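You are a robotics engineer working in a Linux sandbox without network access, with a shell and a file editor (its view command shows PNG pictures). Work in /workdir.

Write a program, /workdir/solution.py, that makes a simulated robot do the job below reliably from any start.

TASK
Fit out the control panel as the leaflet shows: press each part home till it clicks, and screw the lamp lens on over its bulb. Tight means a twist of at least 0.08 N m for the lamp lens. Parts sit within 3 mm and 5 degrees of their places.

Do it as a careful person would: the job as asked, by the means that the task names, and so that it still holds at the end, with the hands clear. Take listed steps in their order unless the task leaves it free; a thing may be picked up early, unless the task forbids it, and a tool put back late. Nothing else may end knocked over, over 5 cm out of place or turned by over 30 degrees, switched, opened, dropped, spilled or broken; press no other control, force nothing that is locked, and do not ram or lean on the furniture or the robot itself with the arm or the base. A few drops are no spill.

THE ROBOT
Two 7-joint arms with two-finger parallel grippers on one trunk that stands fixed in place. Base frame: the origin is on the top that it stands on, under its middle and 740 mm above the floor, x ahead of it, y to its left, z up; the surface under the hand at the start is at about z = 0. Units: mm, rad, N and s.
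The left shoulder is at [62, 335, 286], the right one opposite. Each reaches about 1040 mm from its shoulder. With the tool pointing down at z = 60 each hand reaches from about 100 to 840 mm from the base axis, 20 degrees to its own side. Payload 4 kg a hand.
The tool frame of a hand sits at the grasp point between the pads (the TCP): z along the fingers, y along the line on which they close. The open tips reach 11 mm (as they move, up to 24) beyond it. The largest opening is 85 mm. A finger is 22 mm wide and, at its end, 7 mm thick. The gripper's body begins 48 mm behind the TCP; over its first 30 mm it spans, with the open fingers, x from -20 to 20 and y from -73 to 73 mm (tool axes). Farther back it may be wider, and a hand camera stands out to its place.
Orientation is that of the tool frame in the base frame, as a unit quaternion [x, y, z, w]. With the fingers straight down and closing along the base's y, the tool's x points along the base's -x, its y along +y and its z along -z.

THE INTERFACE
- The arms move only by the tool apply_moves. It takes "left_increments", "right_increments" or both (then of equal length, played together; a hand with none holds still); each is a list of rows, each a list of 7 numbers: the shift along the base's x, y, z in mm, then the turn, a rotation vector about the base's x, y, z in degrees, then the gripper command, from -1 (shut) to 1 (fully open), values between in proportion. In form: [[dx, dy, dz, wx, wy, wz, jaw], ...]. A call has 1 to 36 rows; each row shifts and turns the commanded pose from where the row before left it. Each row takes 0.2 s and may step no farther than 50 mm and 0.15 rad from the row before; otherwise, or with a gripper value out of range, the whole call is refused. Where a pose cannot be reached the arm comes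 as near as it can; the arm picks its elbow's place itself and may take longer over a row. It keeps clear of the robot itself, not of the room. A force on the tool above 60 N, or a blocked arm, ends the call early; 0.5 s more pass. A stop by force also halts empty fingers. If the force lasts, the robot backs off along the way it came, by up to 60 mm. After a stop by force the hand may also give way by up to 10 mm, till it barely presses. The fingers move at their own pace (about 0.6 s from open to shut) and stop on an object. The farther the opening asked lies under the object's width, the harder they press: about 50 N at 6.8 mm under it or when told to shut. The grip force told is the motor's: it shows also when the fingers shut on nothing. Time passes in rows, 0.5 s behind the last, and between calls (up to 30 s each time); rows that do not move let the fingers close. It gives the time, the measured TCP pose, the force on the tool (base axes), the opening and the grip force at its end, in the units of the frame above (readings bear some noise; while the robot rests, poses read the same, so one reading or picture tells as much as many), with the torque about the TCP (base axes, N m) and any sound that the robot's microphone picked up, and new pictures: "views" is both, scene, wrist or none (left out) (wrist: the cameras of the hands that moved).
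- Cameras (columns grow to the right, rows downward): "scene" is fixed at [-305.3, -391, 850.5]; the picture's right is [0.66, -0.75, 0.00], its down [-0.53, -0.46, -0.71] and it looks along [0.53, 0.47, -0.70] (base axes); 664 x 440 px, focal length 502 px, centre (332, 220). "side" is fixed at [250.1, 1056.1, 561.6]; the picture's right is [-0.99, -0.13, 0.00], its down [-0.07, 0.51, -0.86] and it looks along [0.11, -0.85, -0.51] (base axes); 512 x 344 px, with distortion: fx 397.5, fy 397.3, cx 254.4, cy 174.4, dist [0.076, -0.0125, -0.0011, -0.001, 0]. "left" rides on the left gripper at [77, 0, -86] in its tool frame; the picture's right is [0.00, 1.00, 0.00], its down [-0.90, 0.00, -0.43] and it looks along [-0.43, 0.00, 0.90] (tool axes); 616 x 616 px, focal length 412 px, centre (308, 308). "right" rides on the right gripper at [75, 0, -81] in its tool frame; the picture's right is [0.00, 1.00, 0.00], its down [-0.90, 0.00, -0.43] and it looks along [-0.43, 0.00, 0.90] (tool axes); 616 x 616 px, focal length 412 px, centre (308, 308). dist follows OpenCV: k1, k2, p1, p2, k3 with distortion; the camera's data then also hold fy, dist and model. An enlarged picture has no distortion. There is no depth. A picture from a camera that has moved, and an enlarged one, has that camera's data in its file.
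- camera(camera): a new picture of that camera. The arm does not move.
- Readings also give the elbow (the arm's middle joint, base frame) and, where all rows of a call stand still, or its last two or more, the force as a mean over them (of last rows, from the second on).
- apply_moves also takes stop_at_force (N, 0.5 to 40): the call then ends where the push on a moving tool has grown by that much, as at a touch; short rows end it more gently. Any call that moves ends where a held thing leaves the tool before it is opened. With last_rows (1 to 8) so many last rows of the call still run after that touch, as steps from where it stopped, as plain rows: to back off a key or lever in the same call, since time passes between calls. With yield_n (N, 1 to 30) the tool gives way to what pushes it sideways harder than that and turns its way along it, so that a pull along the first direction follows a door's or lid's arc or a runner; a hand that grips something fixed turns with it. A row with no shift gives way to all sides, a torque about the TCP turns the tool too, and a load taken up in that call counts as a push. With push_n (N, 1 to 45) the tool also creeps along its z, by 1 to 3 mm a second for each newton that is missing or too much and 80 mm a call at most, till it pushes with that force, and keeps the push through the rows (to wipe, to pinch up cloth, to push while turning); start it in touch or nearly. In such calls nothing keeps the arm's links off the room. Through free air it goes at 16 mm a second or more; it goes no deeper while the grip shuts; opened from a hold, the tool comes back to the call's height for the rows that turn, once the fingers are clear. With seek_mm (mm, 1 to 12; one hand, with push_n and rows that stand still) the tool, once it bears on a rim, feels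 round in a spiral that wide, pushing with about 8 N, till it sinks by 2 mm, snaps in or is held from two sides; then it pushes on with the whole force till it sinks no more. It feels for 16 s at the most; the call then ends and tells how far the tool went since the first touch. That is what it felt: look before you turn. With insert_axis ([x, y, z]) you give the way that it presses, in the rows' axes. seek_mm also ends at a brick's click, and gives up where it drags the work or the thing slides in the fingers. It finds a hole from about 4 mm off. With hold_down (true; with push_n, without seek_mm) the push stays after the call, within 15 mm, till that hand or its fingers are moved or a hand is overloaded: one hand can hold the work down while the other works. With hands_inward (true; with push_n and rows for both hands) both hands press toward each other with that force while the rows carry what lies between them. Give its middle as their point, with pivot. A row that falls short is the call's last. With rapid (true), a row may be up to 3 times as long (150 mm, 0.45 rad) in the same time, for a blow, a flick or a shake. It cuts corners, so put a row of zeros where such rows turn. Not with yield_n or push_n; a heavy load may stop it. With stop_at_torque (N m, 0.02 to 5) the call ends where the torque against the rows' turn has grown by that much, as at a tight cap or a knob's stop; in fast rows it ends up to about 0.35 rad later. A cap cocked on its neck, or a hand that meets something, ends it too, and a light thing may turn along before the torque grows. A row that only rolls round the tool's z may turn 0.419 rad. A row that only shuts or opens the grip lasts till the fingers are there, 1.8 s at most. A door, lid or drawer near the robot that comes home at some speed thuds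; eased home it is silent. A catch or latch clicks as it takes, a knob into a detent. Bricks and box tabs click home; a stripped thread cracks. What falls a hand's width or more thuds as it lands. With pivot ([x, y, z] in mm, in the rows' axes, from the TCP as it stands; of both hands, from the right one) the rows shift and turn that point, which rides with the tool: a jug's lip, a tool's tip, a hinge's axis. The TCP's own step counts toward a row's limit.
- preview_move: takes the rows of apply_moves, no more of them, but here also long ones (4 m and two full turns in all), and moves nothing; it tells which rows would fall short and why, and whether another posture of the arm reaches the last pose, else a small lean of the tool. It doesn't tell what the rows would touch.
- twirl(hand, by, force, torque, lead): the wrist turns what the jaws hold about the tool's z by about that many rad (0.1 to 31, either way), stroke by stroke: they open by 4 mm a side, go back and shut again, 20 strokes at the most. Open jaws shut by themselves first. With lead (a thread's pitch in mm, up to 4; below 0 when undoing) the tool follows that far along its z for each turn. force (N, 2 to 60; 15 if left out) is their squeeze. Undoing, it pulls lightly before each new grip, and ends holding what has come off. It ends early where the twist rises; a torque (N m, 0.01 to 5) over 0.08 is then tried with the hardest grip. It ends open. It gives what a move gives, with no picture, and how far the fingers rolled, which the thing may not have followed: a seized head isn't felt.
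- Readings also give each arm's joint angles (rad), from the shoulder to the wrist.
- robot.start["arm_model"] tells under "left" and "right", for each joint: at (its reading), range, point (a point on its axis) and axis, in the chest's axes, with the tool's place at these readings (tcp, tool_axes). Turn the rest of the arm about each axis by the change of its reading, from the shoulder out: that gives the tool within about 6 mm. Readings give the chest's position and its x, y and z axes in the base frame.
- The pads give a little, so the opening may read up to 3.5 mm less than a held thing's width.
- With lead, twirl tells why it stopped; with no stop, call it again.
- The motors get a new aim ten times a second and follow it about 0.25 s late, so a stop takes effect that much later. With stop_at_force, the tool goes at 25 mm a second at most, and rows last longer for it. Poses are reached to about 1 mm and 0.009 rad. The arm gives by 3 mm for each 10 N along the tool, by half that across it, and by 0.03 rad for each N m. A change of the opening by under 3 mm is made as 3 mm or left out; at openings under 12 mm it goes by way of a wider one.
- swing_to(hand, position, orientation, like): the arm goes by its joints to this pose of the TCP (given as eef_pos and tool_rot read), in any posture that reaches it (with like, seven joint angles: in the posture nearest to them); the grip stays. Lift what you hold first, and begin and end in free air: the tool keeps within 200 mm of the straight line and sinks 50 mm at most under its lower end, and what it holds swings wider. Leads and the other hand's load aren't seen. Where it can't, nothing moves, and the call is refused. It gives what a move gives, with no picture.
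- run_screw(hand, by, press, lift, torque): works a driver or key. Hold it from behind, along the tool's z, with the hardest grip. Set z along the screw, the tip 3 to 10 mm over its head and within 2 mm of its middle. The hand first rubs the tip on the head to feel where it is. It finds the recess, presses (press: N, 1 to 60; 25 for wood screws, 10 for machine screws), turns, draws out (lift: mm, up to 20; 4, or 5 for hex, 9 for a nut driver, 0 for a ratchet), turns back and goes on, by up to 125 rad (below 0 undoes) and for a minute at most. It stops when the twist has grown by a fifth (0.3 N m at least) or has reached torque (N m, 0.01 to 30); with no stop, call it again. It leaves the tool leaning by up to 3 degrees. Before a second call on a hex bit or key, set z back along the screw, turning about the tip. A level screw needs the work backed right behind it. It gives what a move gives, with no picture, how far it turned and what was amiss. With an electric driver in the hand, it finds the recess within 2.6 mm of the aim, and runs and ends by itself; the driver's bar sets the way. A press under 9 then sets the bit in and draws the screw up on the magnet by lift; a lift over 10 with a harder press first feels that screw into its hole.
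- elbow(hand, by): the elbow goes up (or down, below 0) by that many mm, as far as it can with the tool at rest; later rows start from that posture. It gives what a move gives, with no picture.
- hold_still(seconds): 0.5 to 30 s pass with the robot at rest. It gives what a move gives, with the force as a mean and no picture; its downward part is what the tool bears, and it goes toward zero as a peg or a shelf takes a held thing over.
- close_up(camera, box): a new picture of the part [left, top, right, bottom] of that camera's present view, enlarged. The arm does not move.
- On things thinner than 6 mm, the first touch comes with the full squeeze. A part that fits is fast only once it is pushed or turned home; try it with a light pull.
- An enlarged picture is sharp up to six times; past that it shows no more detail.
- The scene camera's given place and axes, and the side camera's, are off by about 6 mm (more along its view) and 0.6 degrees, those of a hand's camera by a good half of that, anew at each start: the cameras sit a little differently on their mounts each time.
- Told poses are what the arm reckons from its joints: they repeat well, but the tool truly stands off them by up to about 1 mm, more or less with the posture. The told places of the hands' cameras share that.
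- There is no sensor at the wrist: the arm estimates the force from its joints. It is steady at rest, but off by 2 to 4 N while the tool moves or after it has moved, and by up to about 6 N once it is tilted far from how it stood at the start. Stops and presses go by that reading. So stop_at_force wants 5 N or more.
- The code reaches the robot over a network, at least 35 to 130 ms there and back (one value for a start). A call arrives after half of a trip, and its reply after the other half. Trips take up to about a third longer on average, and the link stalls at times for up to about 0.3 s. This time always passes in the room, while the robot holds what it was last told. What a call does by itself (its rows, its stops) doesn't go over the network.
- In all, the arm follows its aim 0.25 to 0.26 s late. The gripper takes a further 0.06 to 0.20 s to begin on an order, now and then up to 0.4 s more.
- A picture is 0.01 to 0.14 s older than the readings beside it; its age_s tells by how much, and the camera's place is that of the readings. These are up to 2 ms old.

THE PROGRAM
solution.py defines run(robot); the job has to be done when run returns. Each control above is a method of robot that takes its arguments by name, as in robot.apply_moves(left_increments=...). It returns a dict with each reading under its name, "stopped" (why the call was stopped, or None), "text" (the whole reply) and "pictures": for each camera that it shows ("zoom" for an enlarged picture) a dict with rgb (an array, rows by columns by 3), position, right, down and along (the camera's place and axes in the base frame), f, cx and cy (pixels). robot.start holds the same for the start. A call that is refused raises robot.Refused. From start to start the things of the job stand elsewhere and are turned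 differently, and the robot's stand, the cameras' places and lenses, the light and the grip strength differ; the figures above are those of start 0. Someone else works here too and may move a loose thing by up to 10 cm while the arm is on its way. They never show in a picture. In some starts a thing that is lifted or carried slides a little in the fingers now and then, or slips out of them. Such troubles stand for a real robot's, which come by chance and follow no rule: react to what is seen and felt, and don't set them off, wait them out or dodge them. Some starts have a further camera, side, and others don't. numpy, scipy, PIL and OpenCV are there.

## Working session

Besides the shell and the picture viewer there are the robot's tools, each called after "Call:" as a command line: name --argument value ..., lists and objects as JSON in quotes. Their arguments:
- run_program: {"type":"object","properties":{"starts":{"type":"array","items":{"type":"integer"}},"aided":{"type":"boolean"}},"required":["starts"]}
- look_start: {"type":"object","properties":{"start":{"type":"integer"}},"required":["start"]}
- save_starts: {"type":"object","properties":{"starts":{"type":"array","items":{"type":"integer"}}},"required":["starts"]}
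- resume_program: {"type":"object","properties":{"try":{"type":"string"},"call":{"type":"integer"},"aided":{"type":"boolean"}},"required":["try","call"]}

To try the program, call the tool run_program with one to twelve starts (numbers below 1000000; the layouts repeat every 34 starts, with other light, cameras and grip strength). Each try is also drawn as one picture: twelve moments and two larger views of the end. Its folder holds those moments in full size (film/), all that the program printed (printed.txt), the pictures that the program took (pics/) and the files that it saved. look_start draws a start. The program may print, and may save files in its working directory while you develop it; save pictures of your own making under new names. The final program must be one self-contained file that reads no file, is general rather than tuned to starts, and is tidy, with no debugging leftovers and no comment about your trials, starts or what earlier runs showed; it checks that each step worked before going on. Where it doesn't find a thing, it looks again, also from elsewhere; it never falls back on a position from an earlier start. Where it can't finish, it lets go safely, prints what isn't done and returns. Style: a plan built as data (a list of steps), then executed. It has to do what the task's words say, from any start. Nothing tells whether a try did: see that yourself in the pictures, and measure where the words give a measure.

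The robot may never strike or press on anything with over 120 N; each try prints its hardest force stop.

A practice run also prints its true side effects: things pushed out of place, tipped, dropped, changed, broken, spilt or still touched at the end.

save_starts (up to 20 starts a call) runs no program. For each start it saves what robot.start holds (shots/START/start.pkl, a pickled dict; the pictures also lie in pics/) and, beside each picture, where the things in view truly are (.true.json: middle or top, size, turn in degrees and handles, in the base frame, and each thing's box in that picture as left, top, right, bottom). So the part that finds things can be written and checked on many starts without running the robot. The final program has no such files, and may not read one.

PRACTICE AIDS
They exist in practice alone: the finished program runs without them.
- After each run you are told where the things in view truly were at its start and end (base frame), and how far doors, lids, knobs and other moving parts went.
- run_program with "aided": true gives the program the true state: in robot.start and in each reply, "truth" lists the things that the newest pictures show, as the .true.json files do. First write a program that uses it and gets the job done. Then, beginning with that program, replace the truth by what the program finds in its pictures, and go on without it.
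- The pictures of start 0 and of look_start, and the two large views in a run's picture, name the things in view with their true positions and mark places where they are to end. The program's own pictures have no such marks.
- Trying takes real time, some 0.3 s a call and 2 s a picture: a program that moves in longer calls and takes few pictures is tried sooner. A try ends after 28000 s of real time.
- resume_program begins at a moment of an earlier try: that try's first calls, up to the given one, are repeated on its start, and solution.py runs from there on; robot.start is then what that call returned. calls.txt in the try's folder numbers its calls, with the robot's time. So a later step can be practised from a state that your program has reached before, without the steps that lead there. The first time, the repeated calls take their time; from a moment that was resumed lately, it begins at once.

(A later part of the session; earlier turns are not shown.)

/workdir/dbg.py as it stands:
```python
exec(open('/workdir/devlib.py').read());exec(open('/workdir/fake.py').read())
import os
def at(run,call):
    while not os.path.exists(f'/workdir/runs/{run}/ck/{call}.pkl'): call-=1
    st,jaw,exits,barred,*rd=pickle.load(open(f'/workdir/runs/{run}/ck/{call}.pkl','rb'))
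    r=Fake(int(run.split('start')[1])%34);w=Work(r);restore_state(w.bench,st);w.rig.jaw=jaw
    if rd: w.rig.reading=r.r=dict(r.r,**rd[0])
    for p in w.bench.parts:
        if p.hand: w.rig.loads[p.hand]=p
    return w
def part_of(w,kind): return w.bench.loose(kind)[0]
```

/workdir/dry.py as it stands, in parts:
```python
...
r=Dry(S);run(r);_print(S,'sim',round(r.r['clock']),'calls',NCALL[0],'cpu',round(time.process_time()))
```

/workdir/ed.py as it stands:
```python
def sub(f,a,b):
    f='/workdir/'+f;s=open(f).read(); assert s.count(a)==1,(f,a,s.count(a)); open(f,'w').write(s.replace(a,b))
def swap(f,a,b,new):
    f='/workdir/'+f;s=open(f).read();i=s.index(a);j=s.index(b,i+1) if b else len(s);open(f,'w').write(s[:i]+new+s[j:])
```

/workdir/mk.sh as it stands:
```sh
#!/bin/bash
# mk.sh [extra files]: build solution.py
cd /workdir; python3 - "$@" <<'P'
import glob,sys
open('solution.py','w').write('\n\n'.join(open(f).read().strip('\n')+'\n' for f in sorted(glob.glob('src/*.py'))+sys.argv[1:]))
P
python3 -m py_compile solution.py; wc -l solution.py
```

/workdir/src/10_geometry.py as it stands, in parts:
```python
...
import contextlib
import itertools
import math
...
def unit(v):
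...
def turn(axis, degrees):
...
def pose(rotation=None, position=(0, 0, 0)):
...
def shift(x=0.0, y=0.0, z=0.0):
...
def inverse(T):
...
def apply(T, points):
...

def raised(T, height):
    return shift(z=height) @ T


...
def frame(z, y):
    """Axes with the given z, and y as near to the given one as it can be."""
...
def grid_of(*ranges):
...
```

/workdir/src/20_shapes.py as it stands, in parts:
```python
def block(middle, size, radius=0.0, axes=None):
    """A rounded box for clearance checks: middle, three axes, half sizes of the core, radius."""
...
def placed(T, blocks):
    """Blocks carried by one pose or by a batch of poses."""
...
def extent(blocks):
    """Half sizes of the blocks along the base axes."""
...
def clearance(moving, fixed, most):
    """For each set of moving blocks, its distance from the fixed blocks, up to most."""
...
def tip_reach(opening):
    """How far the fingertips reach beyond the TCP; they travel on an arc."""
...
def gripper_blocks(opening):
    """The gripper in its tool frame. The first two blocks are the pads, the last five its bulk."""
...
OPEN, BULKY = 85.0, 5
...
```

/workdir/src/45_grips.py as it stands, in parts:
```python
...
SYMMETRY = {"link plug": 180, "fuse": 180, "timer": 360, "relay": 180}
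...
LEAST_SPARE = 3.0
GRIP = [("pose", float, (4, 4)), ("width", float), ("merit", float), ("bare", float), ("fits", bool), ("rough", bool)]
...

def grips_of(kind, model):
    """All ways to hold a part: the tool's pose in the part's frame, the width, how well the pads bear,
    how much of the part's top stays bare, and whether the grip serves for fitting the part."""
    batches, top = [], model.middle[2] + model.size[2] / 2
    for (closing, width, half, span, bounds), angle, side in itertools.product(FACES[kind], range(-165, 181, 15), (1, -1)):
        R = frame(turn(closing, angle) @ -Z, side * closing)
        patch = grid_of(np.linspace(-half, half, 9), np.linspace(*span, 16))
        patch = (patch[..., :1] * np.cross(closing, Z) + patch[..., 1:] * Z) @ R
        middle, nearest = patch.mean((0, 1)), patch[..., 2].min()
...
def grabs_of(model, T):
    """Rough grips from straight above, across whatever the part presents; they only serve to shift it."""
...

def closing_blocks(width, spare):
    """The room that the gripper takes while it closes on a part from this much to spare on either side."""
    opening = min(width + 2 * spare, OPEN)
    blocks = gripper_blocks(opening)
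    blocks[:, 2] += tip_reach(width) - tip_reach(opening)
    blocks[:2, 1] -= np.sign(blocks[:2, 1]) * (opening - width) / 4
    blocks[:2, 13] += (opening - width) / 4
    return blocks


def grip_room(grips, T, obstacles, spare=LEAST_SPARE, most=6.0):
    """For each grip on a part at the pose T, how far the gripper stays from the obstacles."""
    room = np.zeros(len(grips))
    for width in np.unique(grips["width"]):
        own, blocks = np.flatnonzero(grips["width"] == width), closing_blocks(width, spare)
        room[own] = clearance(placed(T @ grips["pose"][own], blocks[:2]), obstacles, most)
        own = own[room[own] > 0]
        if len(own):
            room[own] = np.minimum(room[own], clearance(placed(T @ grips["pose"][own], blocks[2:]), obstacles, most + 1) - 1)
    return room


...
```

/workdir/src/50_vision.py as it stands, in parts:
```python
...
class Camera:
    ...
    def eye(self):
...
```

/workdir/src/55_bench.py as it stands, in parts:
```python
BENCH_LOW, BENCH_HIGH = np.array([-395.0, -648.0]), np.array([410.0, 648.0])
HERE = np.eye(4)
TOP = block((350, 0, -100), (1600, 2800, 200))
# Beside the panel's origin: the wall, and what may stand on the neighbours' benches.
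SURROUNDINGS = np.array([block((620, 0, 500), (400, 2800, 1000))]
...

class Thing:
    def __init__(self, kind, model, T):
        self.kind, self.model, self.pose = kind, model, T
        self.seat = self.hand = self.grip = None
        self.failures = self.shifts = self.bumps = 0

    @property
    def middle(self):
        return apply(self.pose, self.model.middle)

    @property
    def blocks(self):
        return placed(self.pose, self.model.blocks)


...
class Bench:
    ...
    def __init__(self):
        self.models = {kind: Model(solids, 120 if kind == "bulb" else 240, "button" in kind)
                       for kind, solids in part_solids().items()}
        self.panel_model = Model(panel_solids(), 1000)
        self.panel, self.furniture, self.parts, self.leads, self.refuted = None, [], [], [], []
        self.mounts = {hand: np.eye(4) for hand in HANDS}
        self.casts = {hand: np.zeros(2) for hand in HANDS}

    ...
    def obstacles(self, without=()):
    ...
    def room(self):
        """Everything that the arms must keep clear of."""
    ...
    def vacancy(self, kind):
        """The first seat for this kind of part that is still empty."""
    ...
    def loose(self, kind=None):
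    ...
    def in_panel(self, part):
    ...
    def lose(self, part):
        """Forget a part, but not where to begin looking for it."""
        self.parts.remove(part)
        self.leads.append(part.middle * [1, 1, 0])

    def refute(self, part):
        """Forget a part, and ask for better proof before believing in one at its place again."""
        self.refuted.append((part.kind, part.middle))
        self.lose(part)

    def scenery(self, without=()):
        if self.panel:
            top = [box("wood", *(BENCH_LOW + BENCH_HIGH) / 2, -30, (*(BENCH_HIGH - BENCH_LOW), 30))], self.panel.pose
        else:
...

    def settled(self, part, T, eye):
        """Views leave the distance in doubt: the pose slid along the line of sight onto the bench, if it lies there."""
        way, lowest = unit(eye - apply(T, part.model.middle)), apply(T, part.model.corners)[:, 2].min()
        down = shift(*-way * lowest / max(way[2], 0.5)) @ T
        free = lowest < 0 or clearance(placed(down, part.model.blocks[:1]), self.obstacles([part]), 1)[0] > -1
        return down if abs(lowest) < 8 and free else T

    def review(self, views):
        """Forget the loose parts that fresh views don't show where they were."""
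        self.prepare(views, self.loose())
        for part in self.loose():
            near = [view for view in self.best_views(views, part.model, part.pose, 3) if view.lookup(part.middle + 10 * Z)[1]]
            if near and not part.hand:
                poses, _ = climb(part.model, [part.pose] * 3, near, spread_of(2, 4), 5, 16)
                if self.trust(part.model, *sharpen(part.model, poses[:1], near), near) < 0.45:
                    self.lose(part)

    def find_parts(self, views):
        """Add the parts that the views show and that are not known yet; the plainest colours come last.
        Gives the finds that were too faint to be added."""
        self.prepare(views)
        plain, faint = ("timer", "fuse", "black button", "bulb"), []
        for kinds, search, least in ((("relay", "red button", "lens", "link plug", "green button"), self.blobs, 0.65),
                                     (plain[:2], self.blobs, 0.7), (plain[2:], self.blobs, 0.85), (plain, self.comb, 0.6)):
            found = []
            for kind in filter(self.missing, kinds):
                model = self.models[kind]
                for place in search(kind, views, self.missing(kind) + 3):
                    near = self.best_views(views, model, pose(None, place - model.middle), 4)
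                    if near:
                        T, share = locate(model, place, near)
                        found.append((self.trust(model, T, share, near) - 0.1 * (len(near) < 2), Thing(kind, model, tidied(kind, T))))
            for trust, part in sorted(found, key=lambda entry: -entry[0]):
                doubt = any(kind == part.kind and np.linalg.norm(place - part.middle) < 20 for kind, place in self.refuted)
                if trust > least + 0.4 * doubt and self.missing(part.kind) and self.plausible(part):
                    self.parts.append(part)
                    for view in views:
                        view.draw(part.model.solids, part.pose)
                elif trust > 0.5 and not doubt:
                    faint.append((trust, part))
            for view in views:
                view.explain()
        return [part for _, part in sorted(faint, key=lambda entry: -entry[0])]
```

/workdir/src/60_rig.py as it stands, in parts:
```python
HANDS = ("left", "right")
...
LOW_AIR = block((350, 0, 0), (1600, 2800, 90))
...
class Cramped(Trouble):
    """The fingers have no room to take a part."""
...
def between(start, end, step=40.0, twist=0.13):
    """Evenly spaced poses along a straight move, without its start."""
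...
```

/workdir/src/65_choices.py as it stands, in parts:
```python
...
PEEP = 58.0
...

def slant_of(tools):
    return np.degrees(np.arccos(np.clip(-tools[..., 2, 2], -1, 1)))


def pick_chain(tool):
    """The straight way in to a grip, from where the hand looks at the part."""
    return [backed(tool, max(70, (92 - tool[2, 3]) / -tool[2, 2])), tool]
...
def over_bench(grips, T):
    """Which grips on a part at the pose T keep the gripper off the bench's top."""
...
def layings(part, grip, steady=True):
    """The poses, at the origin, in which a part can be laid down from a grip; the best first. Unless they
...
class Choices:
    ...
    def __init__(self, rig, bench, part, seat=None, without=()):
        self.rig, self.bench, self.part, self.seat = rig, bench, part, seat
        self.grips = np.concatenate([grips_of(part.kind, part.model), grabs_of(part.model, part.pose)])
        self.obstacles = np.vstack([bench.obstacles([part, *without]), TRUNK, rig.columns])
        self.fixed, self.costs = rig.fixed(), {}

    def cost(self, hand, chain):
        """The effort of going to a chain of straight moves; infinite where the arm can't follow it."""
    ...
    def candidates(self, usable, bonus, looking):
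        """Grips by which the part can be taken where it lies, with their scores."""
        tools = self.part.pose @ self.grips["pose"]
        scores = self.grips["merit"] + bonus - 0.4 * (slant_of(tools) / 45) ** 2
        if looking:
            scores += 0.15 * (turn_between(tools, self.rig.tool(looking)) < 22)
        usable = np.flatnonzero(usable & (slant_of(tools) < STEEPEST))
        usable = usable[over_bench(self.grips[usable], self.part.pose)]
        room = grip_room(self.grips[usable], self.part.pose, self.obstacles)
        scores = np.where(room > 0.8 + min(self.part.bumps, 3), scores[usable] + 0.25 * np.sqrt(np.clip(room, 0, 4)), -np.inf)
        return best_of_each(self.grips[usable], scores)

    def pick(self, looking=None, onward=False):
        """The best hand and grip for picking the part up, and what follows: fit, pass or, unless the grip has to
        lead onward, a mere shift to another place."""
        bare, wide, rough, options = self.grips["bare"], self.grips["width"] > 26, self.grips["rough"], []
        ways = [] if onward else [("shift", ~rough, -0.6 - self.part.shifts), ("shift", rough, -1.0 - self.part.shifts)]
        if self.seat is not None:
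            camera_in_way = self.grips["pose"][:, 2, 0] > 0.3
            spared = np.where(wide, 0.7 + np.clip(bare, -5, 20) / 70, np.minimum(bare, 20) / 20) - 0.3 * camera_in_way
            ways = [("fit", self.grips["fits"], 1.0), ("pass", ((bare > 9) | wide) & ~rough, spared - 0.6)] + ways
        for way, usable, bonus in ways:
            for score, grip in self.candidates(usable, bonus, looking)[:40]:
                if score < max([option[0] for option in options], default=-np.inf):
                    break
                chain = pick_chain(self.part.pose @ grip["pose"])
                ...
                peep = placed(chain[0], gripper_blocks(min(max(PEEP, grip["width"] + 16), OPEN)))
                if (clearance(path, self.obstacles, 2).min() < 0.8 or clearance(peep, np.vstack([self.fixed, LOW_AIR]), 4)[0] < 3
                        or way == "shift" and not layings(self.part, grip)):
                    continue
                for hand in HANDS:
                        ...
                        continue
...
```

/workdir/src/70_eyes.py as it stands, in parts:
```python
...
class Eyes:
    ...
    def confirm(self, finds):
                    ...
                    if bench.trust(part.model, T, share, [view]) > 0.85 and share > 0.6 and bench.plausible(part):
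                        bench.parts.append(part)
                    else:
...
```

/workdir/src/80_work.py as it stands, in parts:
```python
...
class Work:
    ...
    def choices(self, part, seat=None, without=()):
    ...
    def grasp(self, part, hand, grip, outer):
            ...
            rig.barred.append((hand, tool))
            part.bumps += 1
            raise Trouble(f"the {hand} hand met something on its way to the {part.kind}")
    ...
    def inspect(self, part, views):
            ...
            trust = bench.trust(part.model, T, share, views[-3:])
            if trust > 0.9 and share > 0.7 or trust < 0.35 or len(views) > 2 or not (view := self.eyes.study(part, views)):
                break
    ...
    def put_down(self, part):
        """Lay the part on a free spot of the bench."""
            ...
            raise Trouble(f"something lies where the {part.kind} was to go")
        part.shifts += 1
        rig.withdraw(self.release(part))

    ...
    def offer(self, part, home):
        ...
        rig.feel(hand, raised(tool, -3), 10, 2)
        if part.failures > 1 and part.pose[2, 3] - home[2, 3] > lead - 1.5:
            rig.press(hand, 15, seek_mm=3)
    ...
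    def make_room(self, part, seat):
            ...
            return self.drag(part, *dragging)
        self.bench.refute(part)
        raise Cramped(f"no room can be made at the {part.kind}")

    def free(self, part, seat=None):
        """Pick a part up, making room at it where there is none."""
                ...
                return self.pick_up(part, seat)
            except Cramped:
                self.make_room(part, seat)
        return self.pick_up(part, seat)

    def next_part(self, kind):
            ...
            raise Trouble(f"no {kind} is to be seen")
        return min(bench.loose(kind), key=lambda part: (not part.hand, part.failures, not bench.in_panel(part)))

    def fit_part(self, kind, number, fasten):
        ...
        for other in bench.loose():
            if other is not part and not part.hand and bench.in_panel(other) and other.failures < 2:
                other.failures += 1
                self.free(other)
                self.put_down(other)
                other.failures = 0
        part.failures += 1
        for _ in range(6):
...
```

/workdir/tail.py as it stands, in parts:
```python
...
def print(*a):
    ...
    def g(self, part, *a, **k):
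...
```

View /workdir/pics/a.png

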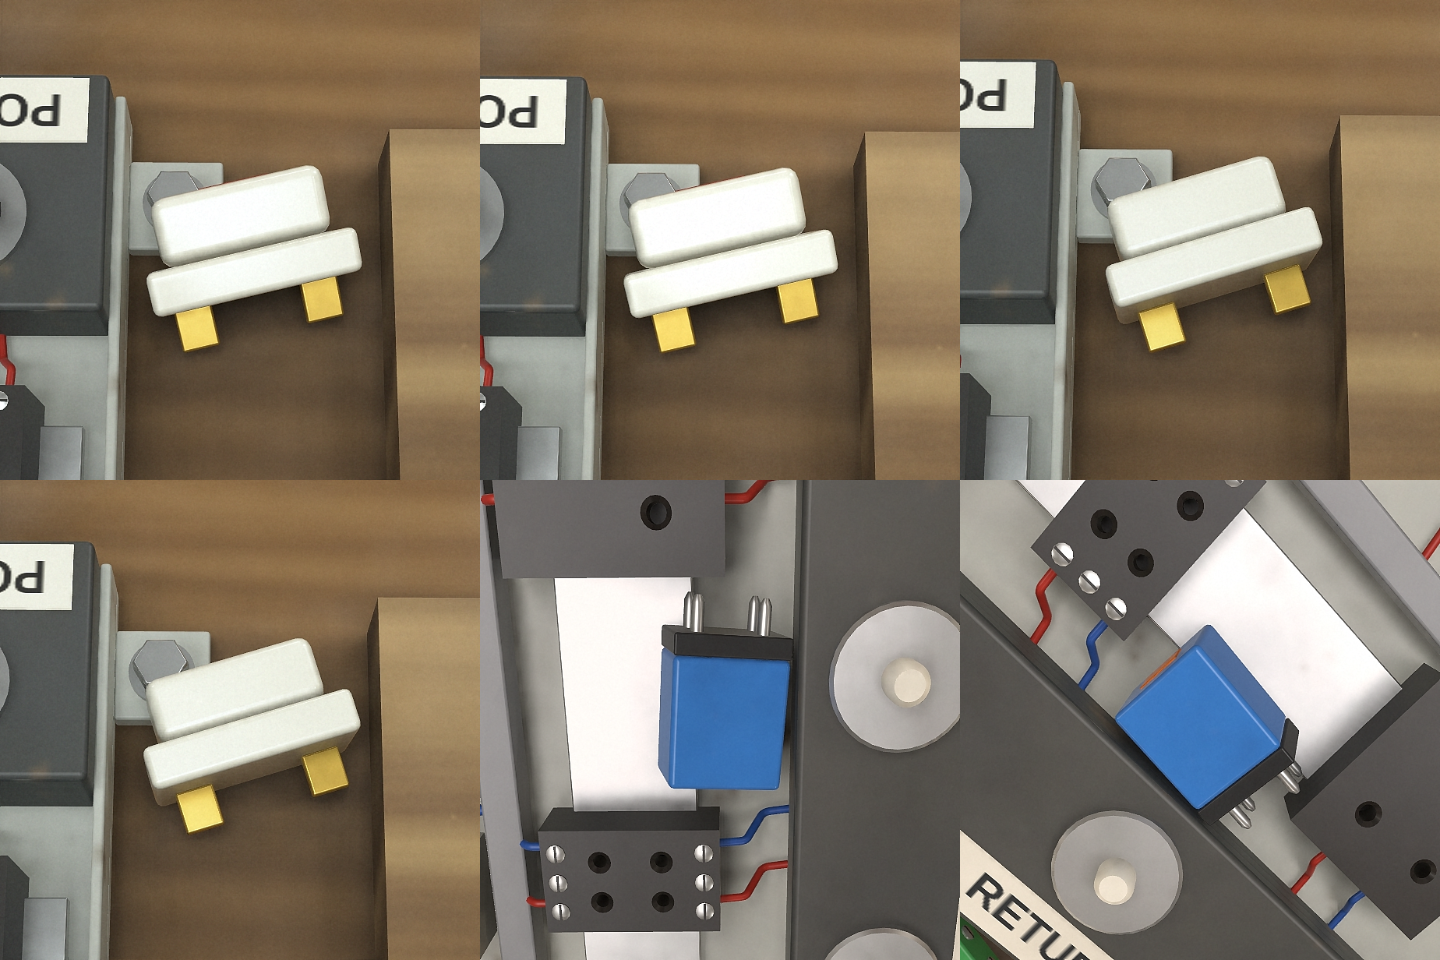

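```bash
cd /workdir && for f in runs/0{15,16,17,18,19,20,21}*/log.txt; do grep -A22 " > drag" $f | grep "> drag\|push_n\|inspect" | head -6 | cut -c1-170 | sed "s|^|$(echo $f | cut -d/ -f2) |"; done 2>/dev/null | head -60
```

```text
018_start1  > drag bulb [ 324. -259.   15.] None
018_start1   [147 290s] apply right d[-12.   0.   0.] n12 jaw0 {'push_n': 8} -> [ 312.7 -259.9   45.3] F[ 3. -1.  6.] w0.0/37  
018_start1   inspect bulb v[39, 40, 41] trust 0.73 share 0.92 moved [10.5  3.3 -0.2] turned 0.5 TRUTH off [-0.6 -1.1 -0.4] tilt 89/90 
018_start1  > drag bulb [ 324. -256.   15.] None
018_start1   [165 323s] apply right d[-12.   0.   0.] n12 jaw0 {'push_n': 8} -> [ 313.9 -257.9   45.3] F[ 3. -4.  8.] w0.0/38  
018_start1   inspect bulb v[42, 43, 44] trust 0.68 share 0.91 moved [4.  0.2 0.3] turned 0.9 TRUTH off [-1.1 -0.9 -0.1] tilt 90/90 
018_start2  > drag relay [ 248. -328.   11.] None
018_start2   [346 602s] apply left d[-24.   0.   0.] n16 jaw0 {'push_n': 8} -> [ 227.2 -331.1   45.9] F[5. 0. 8.] w0.0/52  
018_start2   inspect relay v[49] trust 1.25 share 0.91 moved [-5.   0.1 -0.7] turned 0.6 TRUTH off [-0.1 -0.1  0.2] tilt 89/90 
018_start7  > drag bulb [ 360. -212.   12.] None
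018_start7   [105 226s] apply right d[ 6.  10.4  0. ] n12 jaw0 {'push_n': 8} -> [ 368.  -204.6   41.6] F[ 3. -7.  8.] w0.0/46  
018_start7   inspect bulb v[28, 29, 30] trust 0.78 share 0.90 moved [-1.2 -4.5  0. ] turned 0.3 TRUTH off [0.1 0.  0.7] tilt 89/90 
021_start18  > drag fuse [196. 421.  16.] None
021_start18   [221 412s] apply right d[10.4  6.   0. ] n11 jaw0 {'push_n': 8} -> [203.9 429.6  52. ] F[-0. -3.  9.] w0.0/34  
021_start18   inspect fuse v[38] trust 1.09 share 0.85 moved [-6.7 -2.5 -2.7] turned 17.4 TRUTH off [ 0.1 -0.7 -0.3] tilt 84/82 
021_start18   inspect fuse v[38, 39] trust 1.26 share 0.91 moved [ 0.1  0.1 -0.2] turned 1.2 TRUTH off [ 0.4 -0.7 -0.2] tilt 83/82 
021_start18  > drag bulb [321.   4.   7.] None
021_start18   [655 1232s] apply left d[ 0. 24.  0.] n16 jaw0 {'push_n': 8} -> [321.2  29.2  26.4] F[ 0. -1.  2.] w0.0/35  
021_start19  > drag relay [305. -95.  18.] None
021_start19   [144 291s] apply right d[  6.  -10.4   0. ] n12 jaw0 {'push_n': 8} -> [ 311.  -103.7   54.2] F[-2.  2.  9.] w0.0/35  
021_start19   inspect relay v[38] trust 1.27 share 0.94 moved [-1.2  2.  -0.4] turned 1.3 TRUTH off [-0.1  0.2 -1.7] tilt 89/90 
021_start19   inspect relay v[38, 39] trust 1.20 share 0.94 moved [0.6 0.2 1. ] turned 0.4 TRUTH off [ 0.5  0.4 -0.7] tilt 88/90 
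021_start19  > drag relay [ 309. -101.   18.] None
021_start19   [159 318s] apply right d[ -6.  -10.4   0. ] n11 jaw0 {'push_n': 8} -> [ 303.5 -109.6   54.1] F[0. 2. 3.] w0.0/35  
021_start20  > drag fuse [ 61. 233.  11.] None
021_start20   [260 494s] apply left d[ -0. -45.   0.] n23 jaw0 {'push_n': 8} -> [ 64.9 184.8  49.4] F[1. 5. 8.] w0.0/41  
021_start20   inspect fuse v[42] trust 1.16 share 0.82 moved [ 5.9 -6.8 -0.2] turned 0.7 TRUTH off [ 1.  -1.  -0.1] tilt 100/100 
021_start21  > drag link plug [186. 516.   7.] None
021_start21   [101 216s] apply left d[ 0. 45.  0.] n23 jaw0 {'push_n': 8} -> [186.2 559.5  40.5] F[ 0. -0.  8.] w0.0/36  
021_start21   inspect link plug v[27] trust 1.22 share 0.73 moved [3.3 6.8 2.6] turned 5.3 TRUTH off [2.  0.5 1.2] tilt 90/90 
021_start25  > drag relay [286. -47.  17.] None
021_start25   [169 350s] apply right d[10.4  6.   0. ] n11 jaw0 {'push_n': 8} -> [295.9 -41.1  54. ] F[-2. -2.  7.] w0.0/34  
021_start25   inspect relay v[47] trust 1.18 share 0.91 moved [-9.   2.  -0.7] turned 0.4 TRUTH off [-0.1  0.2 -1.9] tilt 89/89 
021_start25   inspect relay v[47, 48] trust 1.25 share 0.94 moved [-0.1 -0.2  0.5] turned 0.5 TRUTH off [-0.1 -0.  -1.4] tilt 89/89 
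021_start25  > drag relay [285. -40.  17.] None
021_start25   [185 388s] apply right d[10.4 -6.   0. ] n11 jaw0 {'push_n': 8} -> [294.8 -44.   53.7] F[-3.  1.  9.] w0.0/34  
```

```bash
cd /workdir && python3 - <<'E'
from ed import *
sub('src/45_grips.py','''def closing_blocks(width, spare):''','''def pinches_of(model, T):
    """Rough grips on the uppermost edges of a flat-sided part, above its pins or between them."""
    sides, pinches = np.vstack([np.eye(3), -np.eye(3)]), []
    for down, closing in itertools.product(sides[sides @ T[2, :3] < -0.6], sides):
        if down @ closing:
            continue
        R = frame(down, closing)
        solids = [solid for solid in model.solids if (solid.high - solid.low).min() > 0.5]
        lows, highs = (np.array([pick(solid.corners @ R, axis=0) for solid in solids]) for pick in (np.min, np.max))
        flat = lows[:, 2] + [solid.block[15] for solid in solids]
        for aside, depth in itertools.product((-6, -3, 0, 3, 6), (3.2, 3.8, 5, 7, 10)):
            x, z = model.middle @ R[:, 0] + aside, lows[:, 2].min() + depth
            met = np.flatnonzero((lows[:, 2] < z) & (lows[:, 0] < x + 12) & (highs[:, 0] > x - 12))
            ends = [met[lows[met, 1].argmin()], met[highs[met, 1].argmax()]]
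            bearing = np.minimum(highs[ends, 0], x + 11) - np.maximum(lows[ends, 0], x - 11), z - flat[ends]
            if bearing[0].min() > 10 and bearing[1].min() > 1.7:
                width = round(highs[ends[1], 1] - lows[ends[0], 1])
                place = R @ [x, lows[ends[0], 1] + width / 2, z - tip_reach(width)]
                pinches.append((pose(R, place), width, bearing[1].min() / 20 - abs(aside) / 60 - width / 100, 0, False, True))
    return np.array(pinches, GRIP)


def closing_blocks(width, spare):''')
sub('src/45_grips.py','own = own[room[own] > 0]','own = own[room[own] > -1]')
sub('src/65_choices.py','''        self.grips = np.concatenate([grips_of(part.kind, part.model), grabs_of(part.model, part.pose)])
''','''        self.grips = np.concatenate([grips_of(part.kind, part.model), grabs_of(part.model, part.pose)])
        if part.kind in SYMMETRY:
            self.grips = np.concatenate([self.grips, pinches_of(part.model, part.pose)])
''')
sub('src/65_choices.py','''        scores = np.where(room > 0.8 + min(self.part.bumps, 3), scores[usable] + 0.25 * np.sqrt(np.clip(room, 0, 4)), -np.inf)
''','''        least = np.where(self.grips["rough"][usable], self.part.margin, max(self.part.margin, MARGIN))
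        scores = np.where(room > least, scores[usable] + 0.25 * np.sqrt(np.clip(room, 0, 4)), -np.inf)
''')
sub('src/65_choices.py','''                if (clearance(path, self.obstacles, 2).min() < 0.8 or clearance(peep, np.vstack([self.fixed, LOW_AIR]), 4)[0] < 3
                        or way == "shift" and not layings(self.part, grip)):''','''                if (clearance(path, self.obstacles, 2).min() < min(self.part.margin, MARGIN)
                        or clearance(peep, np.vstack([self.fixed, LOW_AIR]), 4)[0] < 3
                        or way == "shift" and not layings(self.part, grip)):''')
sub('src/55_bench.py','''HERE = np.eye(4)
''','''HERE = np.eye(4)
MARGIN = 0.8
''')
sub('src/55_bench.py','''class Thing:
    def __init__(self, kind, model, T):
        self.kind, self.model, self.pose = kind, model, T
        self.seat = self.hand = self.grip = None
        self.failures = self.shifts = self.bumps = 0
''','''class Thing:
    """Something on the bench. A part also has a record: how often it was tried and shifted, and the margin that
    the fingers keep from its surroundings."""

    def __init__(self, kind, model, T):
        self.kind, self.model, self.pose = kind, model, T
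        self.seat = self.hand = self.grip = None
        self.tries, self.shifts, self.margin, self.certain = 0, 0, MARGIN, False
''')
sub('src/55_bench.py','''self.panel, self.furniture, self.parts, self.leads, self.refuted = None, [], [], [], []''','''self.panel, self.furniture, self.parts, self.lost, self.leads, self.refuted = None, [], [], [], [], []''')
sub('src/55_bench.py','''        self.parts.remove(part)
        self.leads.append(part.middle * [1, 1, 0])
''','''        self.parts.remove(part)
        self.lost.append(part)
        self.leads.append(part.middle * [1, 1, 0])

    def adopt(self, part):
        """Add a part; if it was lost at this place, it keeps its record."""
        for old in self.lost:
            if old.kind == part.kind and np.linalg.norm(old.middle - part.middle) < 20:
                part.tries, part.shifts, part.margin = old.tries, old.shifts, old.margin
        self.parts.append(part)
''')
sub('src/55_bench.py','''                    self.parts.append(part)
                    for view''','''                    self.adopt(part)
                    for view''')
sub('src/70_eyes.py','bench.parts.append(part)','bench.adopt(part)')
sub('src/80_work.py','part.bumps += 1','part.margin = min(part.margin + 1, 4)')
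sub('src/80_work.py','''            if trust > 0.9 and share > 0.7 or trust < 0.35''','''            part.certain = trust > 0.9 and share > 0.7
            if part.certain or trust < 0.35''')
sub('src/80_work.py','''        self.bench.refute(part)
        raise Cramped(f"no room can''','''        if not part.certain:
            self.bench.refute(part)
        raise Cramped(f"no room can''')
sub('src/80_work.py','''            except Cramped:
                self.make_room''','''            except Cramped:
                part.margin = max(part.margin - 0.7, -0.7)
                self.make_room''')
sub('src/80_work.py','''        part.shifts += 1
''','''        part.shifts, part.margin = part.shifts + 1, MARGIN
''')
sub('src/80_work.py','if part.failures > 1 and','if part.tries > 1 and')
sub('src/80_work.py','not part.hand, part.failures, not','not part.hand, part.tries, not')
sub('src/80_work.py','''other.failures < 2:
                other.failures += 1
                self.free(other)
                self.put_down(other)
                other.failures = 0
        part.failures += 1''','''other.tries < 3:
                other.tries += 1
                self.free(other)
                self.put_down(other)
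                other.tries = 0
        part.tries += 1''')
E
grep -n "failures\|bumps" src/* tail.py dry.py devlib.py fake.py; ./mk.sh tail.py; cat devlib.py | head -30; cat > t25.py <<'E'
exec(open('/workdir/dbg.py').read())
import time
for run,call,kind in (('021_start25',77,'relay'),('021_start25',186,'relay'),('021_start25',260,'relay'),('021_start18',211,'fuse'),('021_start18',289,'fuse')):
    w=at(run,call)
    for p in w.bench.loose(kind):
        if w.bench.in_panel(p) or kind=='fuse' and abs(p.middle[1]-423)<20:
          for m in (0.8,0.1,-0.6):
            p.margin=m
            t=time.time();c=w.choices(p,w.bench.vacancy(kind));r=c.pick()
            print(run,call,m,len(pinches_of(p.model,p.pose)),r and (r[0],r[2],r[1]['width'],round(r[1]['merit'],2),r[1]['rough'],grip_room(r[1][None],p.pose,c.obstacles).round(1),slant_of(p.pose@r[1]['pose']).round(),apply(r[1]['pose'],[0,0,tip_reach(r[1]['width'])]).round(1)),round(time.time()-t,1))
E
python3 t25.py
```

```text
2562 solution.py
exec(open('/workdir/lib.py').read())
def restore_state(B,st):
    B.panel=Thing('panel',B.panel_model,st['panel']) if st['panel'] is not None else None;B.mounts=dict(st['mounts']);B.casts=dict(st['casts']);B.parts=[]
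    B.furniture=[Thing(k,Model(so,500),t) for (k,t),so in zip(st['furniture'],(leaflet_solids(),holder_solids(140),holder_solids(124)))]
    for k,T,seat,hand,grip in st['parts']:
        p=Thing(k,B.models[k],T);p.seat,p.hand,p.grip=seat,hand,grip;B.parts.append(p)
def load_view(run,n):
    d=pickle.load(open(f'/workdir/runs/{run}/v{n:03d}.pkl','rb'));T=d['told']
    v=View(dict(rgb=cv2.imdecode(d['rgb'],1),right=T[:3,0],down=T[:3,1],along=T[:3,2],position=T[:3,3],f=d['f'],cx=d['centre'][0]+.5,cy=d['centre'][1]+.5),d['hand'],d['distance'])
    v.robot=screens(d['robot']);v.d=d;v.number=n;return v
021_start25 77 0.8 60 None 0.2
021_start25 77 0.1 60 ('right', 'shift', 36.0, -0.24, True, array([0.7]), 11.0, array([ 0. ,  7.2, 18. ])) 0.3
021_start25 77 -0.6 60 ('right', 'shift', 36.0, -0.24, True, array([0.7]), 11.0, array([ 0. ,  7.2, 18. ])) 0.3
021_start25 186 0.8 60 None 0.2
021_start25 186 0.1 60 None 0.2
021_start25 186 -0.6 60 None 0.2
021_start18 211 0.8 26 ('left', 'shift', 28.0, -0.08, True, array([6.]), 23.0, array([ 0.,  2., 14.])) 0.3
021_start18 211 0.1 26 ('left', 'shift', 28.0, -0.08, True, array([6.]), 23.0, array([ 0.,  2., 14.])) 0.3
021_start18 211 -0.6 26 ('left', 'shift', 28.0, -0.08, True, array([6.]), 23.0, array([ 0.,  2., 14.])) 0.3
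021_start18 289 0.8 26 None 0.3
021_start18 289 0.1 26 None 0.3
021_start18 289 -0.6 26 None 0.3
```

```bash
cd /workdir && cat > t25b.py <<'E'
exec(open('/workdir/dbg.py').read())
for run,call,kind in (('021_start25',190,'relay'),('021_start25',260,'relay'),('021_start18',289,'fuse')):
    w=at(run,call)
    for p in w.bench.loose(kind):
        if w.bench.in_panel(p) or kind=='fuse' and abs(p.middle[1]-423)<20:
            c=w.choices(p,w.bench.vacancy(kind));g=pinches_of(p.model,p.pose)
            room=grip_room(g,p.pose,c.obstacles); ob=over_bench(g,p.pose)
            print(run,call,(inverse(w.bench.panel.pose)@p.pose).round(2)[:3])
            for k in np.argsort(-room)[:6]: print('  ',g['width'][k],room[k].round(1),ob[k],apply(g['pose'][k],[0,0,tip_reach(g['width'][k])]).round(1),g['pose'][k][:3,1].round(), bool(layings(p,g[k])))
E
python3 t25b.py
```

```text
021_start25 190 [[ -0.98  -0.2    0.08 -27.52]
 [  0.08  -0.     1.   -46.04]
 [ -0.2    0.98   0.02  16.32]]
   28.0 -1.0 True [-0.   6.  26.5] [-1.  0.  0.] True
   28.0 -1.0 True [-0.   4.  26.5] [-1.  0.  0.] True
   28.0 -1.0 True [-0.   7.8 26.5] [-1.  0.  0.] True
   28.0 -1.0 True [-0.   1.  26.5] [-1.  0.  0.] True
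   28.0 -1.0 True [-0.   7.2 26.5] [-1.  0.  0.] True
   28.0 -1.0 True [ 0.   7.8 26.5] [ 1. -0.  0.] True
021_start18 289 [[  0.31   0.12  -0.94 -59.89]
 [ -0.95   0.04  -0.3  198.93]
 [  0.     0.99   0.13  11.93]]
   28.0 6.0 True [ 3.  2. 14.] [0. 0. 1.] True
   28.0 6.0 True [ 0.  2. 14.] [0. 0. 1.] True
   28.0 6.0 True [-3.  2. 14.] [0. 0. 1.] True
   28.0 6.0 True [ 6.  2. 14.] [0. 0. 1.] True
   28.0 6.0 True [-6.  2. 14.] [0. 0. 1.] True
   28.0 6.0 True [ 6.  2. 14.] [ 0.  0. -1.] True
```

```bash
cd /workdir && cat > t25b.py <<'E'
exec(open('/workdir/dbg.py').read())
w=at('021_start18',289)
p=[p for p in w.bench.loose('fuse') if abs(p.middle[1]-423)<20][0]
c=w.choices(p,w.bench.vacancy('fuse'))
for s,g in c.candidates(c.grips['rough'],0,None)[:8]:
    chain=pick_chain(p.pose@g['pose'])
    path = placed(np.array(between(*chain, 15.0)[:-1]), closing_blocks(g["width"], LEAST_SPARE))
    peep = placed(chain[0], gripper_blocks(min(max(PEEP, g["width"] + 16), OPEN)))
    print(s,g['width'],clearance(path,c.obstacles,2).min(),clearance(peep,np.vstack([c.fixed,LOW_AIR]),4),[c.cost(h,chain) for h in HANDS],len(layings(p,g)))
print(c.pick())
for call in (200,204,215,230,250):
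    w=at('021_start25',call)
    for p in w.bench.loose('relay'):
        if w.bench.in_panel(p):
            c=w.choices(p,w.bench.vacancy('relay'));g=pinches_of(p.model,p.pose)
            room=grip_room(g,p.pose,c.obstacles); ob=over_bench(g,p.pose)
            print(call,(inverse(w.bench.panel.pose)@p.pose).round(2)[:3])
            for k in np.argsort(-room)[:3]: print('  ',g['width'][k],room[k].round(1),ob[k],apply(g['pose'][k],[0,0,tip_reach(g['width'][k])]).round(1),g['pose'][k][:3,1].round(), bool(layings(p,g[k])))
E
python3 t25b.py
```

```text
0.4089801802967725 28.0 2.0 [4.] [inf, inf] 1
0.4089801802967725 28.0 2.0 [4.] [inf, inf] 1
0.23999999999999994 56.0 2.0 [4.] [inf, inf] 1
0.23999999999999994 56.0 2.0 [4.] [inf, inf] 1
0.19999999999999996 50.0 2.0 [4.] [inf, inf] 1
0.19999999999999996 50.0 2.0 [4.] [inf, inf] 1
0.18880725788646247 58.0 2.0 [4.] [inf, inf] 1
0.18880725788021202 58.0 2.0 [4.] [inf, inf] 1
None
200 [[ -0.98  -0.21   0.04 -35.75]
 [  0.04  -0.     1.   -44.17]
 [ -0.21   0.98   0.01  15.77]]
   36.0 -1.6 True [ 3.   7.8 18. ] [0. 0. 1.] True
   36.0 -1.6 True [-3.   7.8 18. ] [ 0.  0. -1.] True
   36.0 -1.6 True [ 0.   7.8 18. ] [ 0.  0. -1.] True
215 [[ -0.98  -0.18   0.03 -36.13]
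 [  0.03   0.     1.   -44.48]
 [ -0.18   0.98   0.    14.65]]
   36.0 -2.9 True [ 0.   7.8 18. ] [ 0.  0. -1.] True
   36.0 -2.9 True [ 3.   7.8 18. ] [ 0.  0. -1.] True
   36.0 -2.9 True [-6.   7.8 18. ] [ 0.  0. -1.] True
250 [[ -0.98  -0.18   0.02 -36.16]
 [  0.02   0.     1.   -44.61]
 [ -0.18   0.98   0.    14.47]]
   36.0 -2.8 True [ 0.   7.8 18. ] [ 0.  0. -1.] True
   36.0 -2.8 True [-3.   7.8 18. ] [ 0.  0. -1.] True
   36.0 -2.8 True [-6.   7.8 18. ] [ 0.  0. -1.] True
```

```bash
cd /workdir && python3 - <<'E'
from ed import *
swap('src/45_grips.py','def pinches_of(','def closing_blocks','''def pinches_of(model, T):
    """Rough grips on the upper edges of a flat-sided part, above its pins or between them."""
    blocks, pinches, pad = model.blocks, [], grid_of(np.arange(-11.5, 12), [0], -np.geomspace(0.01, 20, 30)).reshape(-1, 3)
    patches = np.tile(np.gradient(np.geomspace(0.01, 20, 30)), 24)
    for k, side, angle in itertools.product(range(3), (1, -1), range(0, 360, 15)):
        closing, across = side * np.eye(3)[k], np.arange(3) != k
        R = frame(turn(closing, angle) @ np.roll(closing, 1), closing)
        if slant_of(T @ pose(R)) > 45:
            continue
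        lows, highs = (blocks[:, k] * side + s * extent(blocks)[:, k] for s in (-1, 1))
        for aside, depth in itertools.product((-6, 0, 6), (3.2, 3.8, 5, 7, 10, 13)):
            tip = np.array([model.middle @ R[:, 0] + aside, 0, (model.corners @ R[:, 2]).min() + depth])
            beyond = (np.abs((tip + pad)[:, None] @ R.T - blocks[:, :3]) - blocks[:, 12:15])[..., across].max(2)
            if len(met := np.flatnonzero((beyond < blocks[:, 15]).any(0))):
                near, far = met[lows[met].argmin()], met[highs[met].argmax()]
                if (area := (patches @ (beyond[:, [near, far]] < 0)).min()) > 30:
                    width = round(highs[far] - lows[near])
                    place = R @ (tip + [0, lows[near] + width / 2, -tip_reach(width)])
                    pinches.append((pose(R, place), width, min(area / 500, 0.3) - abs(aside) / 60 - width / 100, 0, False, True))
    return np.array(pinches, GRIP)


''')
sub('src/65_choices.py','''def slant_of(tools):
    return np.degrees(np.arccos(np.clip(-tools[..., 2, 2], -1, 1)))


''','')
sub('src/10_geometry.py','''def raised(T''','''def slant_of(tools):
    """By how many degrees tools are off from pointing straight down."""
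    return np.degrees(np.arccos(np.clip(-tools[..., 2, 2], -1, 1)))


def raised(T''')
swap('src/55_bench.py','    def settled(','    def review(','''    def ground(self, points):
        """The height of the wide, level face that lies under each point."""
        levels = np.zeros(len(points))
        for thing in [self.panel] + self.furniture[1:]:
            local = apply(inverse(thing.pose), points)
            for solid in thing.model.solids:
                if (solid.high - solid.low)[:2].prod() > 5000:
                    over = (np.abs(local - solid.block[:3]) < solid.block[12:15] - 2)[:, :2].all(1) & (local[:, 2] > solid.high[2] - 6)
                    levels[over] = np.maximum(levels[over], apply(thing.pose, solid.high)[2])
        return levels

    def settled(self, part, T, eye):
        """Views leave the distance in doubt: the pose slid along the line of sight onto the ground, if it lies there."""
        way, corners = unit(eye - apply(T, part.model.middle)), apply(T, part.model.corners)
        lowest = (corners[:, 2] - self.ground(corners)).min()
        down = shift(*-way * lowest / max(way[2], 0.5)) @ T
        free = lowest < 0 or clearance(placed(down, part.model.blocks[:1]), self.obstacles([part]), 1)[0] > -1
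        return down if abs(lowest) < 8 and free else T

''')
E
./mk.sh tail.py; cat lib.py | head -12; cat > t25.py <<'E'
exec(open('/workdir/dbg.py').read())
import time
for run,call,kind in (('021_start25',77,'relay'),('021_start25',200,'relay'),('021_start25',250,'relay'),('021_start18',211,'fuse'),('021_start18',289,'fuse')):
    w=at(run,call)
    for p in w.bench.loose(kind):
        if w.bench.in_panel(p) or kind=='fuse' and abs(p.middle[1]-423)<20:
          z=p.middle[2]; p.pose=w.bench.settled(p,p.pose,p.middle+200*Z); print(z.round(1),p.middle.round(1))
          for m in (0.8,0.1,-0.6):
            p.margin=m
            t=time.time();g=pinches_of(p.model,p.pose);t1=time.time()-t;c=w.choices(p,w.bench.vacancy(kind));r=c.pick()
            print(run,call,m,len(g),round(t1,2),r and (r[0],r[2],r[1]['width'],round(r[1]['merit'],2),r[1]['rough'],grip_room(r[1][None],p.pose,c.obstacles).round(1),slant_of(p.pose@r[1]['pose']).round(),apply(r[1]['pose'],[0,0,tip_reach(r[1]['width'])]).round(1)),round(time.time()-t,1))
            if r: break
E
python3 t25.py
```

```text
2575 solution.py
import glob,pickle,time,sys
for _f in sorted(glob.glob('/workdir/src/*.py')): exec(compile(open(_f).read(),_f,'exec'))
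np.set_printoptions(legacy="1.25",precision=2,suppress=True,linewidth=200)
def overlay(view,items,scale=1,crop=None,size=None):
    im=cv2.resize(view.sharp.rgb,None,fx=scale,fy=scale,interpolation=cv2.INTER_CUBIC)
    for model,T in items:
        p,_=outline(model,T,view);uv=(view.sharp.project(apply(T,p))[0]+.5)*scale-.5
        for q in uv: cv2.circle(im,(int(q[0]*8),int(q[1]*8)),6,(255,0,255),-1,cv2.LINE_AA,3)
    if crop is not None:
        uv,d=view.sharp.project(np.array(crop[0]));r=crop[1]*view.sharp.f/d*scale;c=(uv+.5)*scale
        im=cv2.resize(cv2.getRectSubPix(im,(int(2*r),int(2*r)),tuple(map(float,c))),(size,size),interpolation=cv2.INTER_AREA)
    elif size: im=cv2.resize(im,(size,size),interpolation=cv2.INTER_AREA)
17.3 [286.2 -47.3  18.1]
021_start25 77 0.8 94 0.07 None 0.3
021_start25 77 0.1 94 0.07 ('right', 'shift', 36.0, -0.22, True, array([0.7]), 11.0, array([-0. ,  7.2, 18. ])) 0.4
16.0 [284.7 -43.4  18.1]
021_start25 200 0.8 94 0.08 None 0.4
021_start25 200 0.1 94 0.07 ('right', 'shift', 36.0, -0.26, True, array([0.5]), 12.0, array([-0. ,  7.8, 18. ])) 0.4
14.6 [284.  -43.8  17.7]
021_start25 250 0.8 94 0.07 None 0.3
021_start25 250 0.1 94 0.07 None 0.3
021_start25 250 -0.6 94 0.07 ('right', 'shift', 36.0, -0.26, True, array([-0.1]), 11.0, array([-0. ,  7.8, 18. ])) 0.4
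16.1 [195.8 421.6  16.1]
021_start18 211 0.8 54 0.06 ('left', 'shift', 28.0, 0.02, True, array([6.]), 23.0, array([ 0., -1., 14.])) 0.4
13.5 [197.5 424.1  13.5]
021_start18 289 0.8 58 0.06 ('right', 'shift', 28.0, -0.21, True, array([6.]), 17.0, array([ 1.3,  4.9, 14. ])) 0.5
```

```bash
cd /workdir && python3 - <<'E'
from ed import *
sub('src/45_grips.py','''    blocks, pinches, pad = model.blocks, [], grid_of(np.arange(-11.5, 12), [0], -np.geomspace(0.01, 20, 30)).reshape(-1, 3)
    patches = np.tile(np.gradient(np.geomspace(0.01, 20, 30)), 24)
''','''    blocks, pinches, rises = model.blocks, [], np.geomspace(0.01, 20, 30)
    pad, patches = grid_of(np.arange(-13, 14), [0], -rises).reshape(-1, 3), np.outer(np.abs(np.arange(-13, 14)) < 11, np.gradient(rises)).ravel()
''')
E
./mk.sh tail.py; python3 t25.py; timeout 550 python3 dry.py 25 runs/021_start25/ck/60.pkl 2>&1 | tail -8
```

```text
2575 solution.py
17.3 [286.2 -47.3  18.1]
021_start25 77 0.8 80 0.07 None 0.4
021_start25 77 0.1 80 0.08 ('right', 'shift', 36.0, -0.24, True, array([0.7]), 11.0, array([-0. ,  7.2, 18. ])) 0.4
16.0 [284.7 -43.4  18.1]
021_start25 200 0.8 80 0.07 None 0.4
021_start25 200 0.1 80 0.08 ('right', 'shift', 36.0, -0.27, True, array([0.5]), 12.0, array([-0. ,  7.8, 18. ])) 0.4
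14.6 [284.  -43.8  17.7]
021_start25 250 0.8 80 0.07 None 0.4
021_start25 250 0.1 80 0.08 None 0.4
021_start25 250 -0.6 80 0.08 ('right', 'shift', 36.0, -0.27, True, array([-0.1]), 11.0, array([-0. ,  7.8, 18. ])) 0.4
16.1 [195.8 421.6  16.1]
021_start18 211 0.8 44 0.06 ('left', 'shift', 28.0, -0.13, True, array([6.]), 23.0, array([-0.,  2., 14.])) 0.5
13.5 [197.5 424.1  13.5]
021_start18 289 0.8 46 0.07 None 0.5
021_start18 289 0.1 46 0.06 None 0.5
021_start18 289 -0.6 46 0.06 None 0.5
Not done: press in link plug 1 of 2 (no link plug is to be seen); press in link plug 2 of 2 (no link plug is to be seen); press in fuse 1 of 3 (no fuse is to be seen); press in fuse 2 of 3 (no fuse is to be seen); press in fuse 3 of 3 (no fuse is to be seen); press in the timer (no timer is to be seen); press in relay 1 of 3 (no relay is to be seen); press in relay 2 of 3 (no relay is to be seen); | troubles 208 calls 212
25 sim 8 calls 212 cpu 5
```

```bash
cd /workdir && python3 - <<'E'
from ed import *
swap('src/45_grips.py','def pinches_of(','def closing_blocks','''@functools.cache
def pinches_of(model):
    """Rough grips on the edges of a flat-sided part, clear of its pins."""
    blocks, pinches, across, rises = model.blocks, [], np.arange(-13, 14), np.geomspace(0.01, 20, 24)
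    pad, patches = grid_of(across, [0], -rises).reshape(-1, 3), np.outer(np.abs(across) < 11, np.gradient(rises)).ravel()
    for k, side, angle in itertools.product(range(3), (1, -1), range(0, 360, 15)):
        closing = side * np.eye(3)[k]
        R = frame(turn(closing, angle) @ np.roll(closing, 1), closing)
        lows, highs = (blocks[:, k] * side + s * extent(blocks)[:, k] for s in (-1, 1))
        for aside, depth in itertools.product((-6, 0, 6), (3.2, 3.8, 5, 6.5, 8, 10, 11.5, 13, 15)):
            tip = np.array([model.middle @ R[:, 0] + aside, 0, (model.corners @ R[:, 2]).min() + depth])
            beyond = np.delete(np.abs((tip + pad)[:, None] @ R.T - blocks[:, :3]) - blocks[:, 12:15], k, 2).max(2)
            if len(met := np.flatnonzero((beyond < blocks[:, 15]).any(0))):
                ends = near, far = met[lows[met].argmin()], met[highs[met].argmax()]
                if (area := (patches @ (beyond[:, ends] < 0.3 * blocks[ends, 15])).min()) > 30:
                    width = round(highs[far] - lows[near])
                    place = R @ (tip + [0, lows[near] + width / 2, -tip_reach(width)])
                    pinches.append((pose(R, place), width, min(area / 500, 0.3) - abs(aside) / 60 - width / 100, 0, False, True))
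    return np.array(pinches, GRIP)


''')
sub('src/45_grips.py','def grips_of(','@functools.cache\ndef grips_of(')
sub('src/10_geometry.py','import itertools','import functools\nimport itertools')
sub('src/65_choices.py','pinches_of(part.model, part.pose)','pinches_of(part.model)')
E
sed -i 's/pinches_of(p.model,p.pose)/pinches_of(p.model)/' t25.py; ./mk.sh tail.py; python3 t25.py; timeout 550 python3 dry.py 25 runs/021_start25/ck/77.pkl 2>&1 | tail -8
```

```text
2576 solution.py
17.3 [286.2 -47.3  18.1]
021_start25 77 0.8 1408 1.11 None 1.3
021_start25 77 0.1 1408 0.0 ('right', 'shift', 36.0, -0.22, True, array([0.7]), 11.0, array([-0. ,  7.2, 18. ])) 0.2
16.0 [284.7 -43.4  18.1]
021_start25 200 0.8 1408 1.11 ('right', 'shift', 36.0, -0.3, True, array([0.9]), 3.0, array([-2.4,  8.9, 18. ])) 1.4
14.6 [284.  -43.8  17.7]
021_start25 250 0.8 1408 1.11 None 1.3
021_start25 250 0.1 1408 0.0 None 0.1
021_start25 250 -0.6 1408 0.0 ('right', 'shift', 36.0, -0.26, True, array([-0.1]), 11.0, array([-0. ,  7.8, 18. ])) 0.2
16.1 [195.8 421.6  16.1]
021_start18 211 0.8 1046 0.84 ('left', 'shift', 28.0, -0.09, True, array([6.]), 23.0, array([-0.,  2., 14.])) 1.2
13.5 [197.5 424.1  13.5]
021_start18 289 0.8 1046 0.81 ('right', 'shift', 28.0, -0.19, True, array([6.]), 17.0, array([ 1.3,  4.9, 14. ])) 1.2
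The panel is fitted out. | troubles 0 calls 421
25 sim 715 calls 421 cpu 34
```

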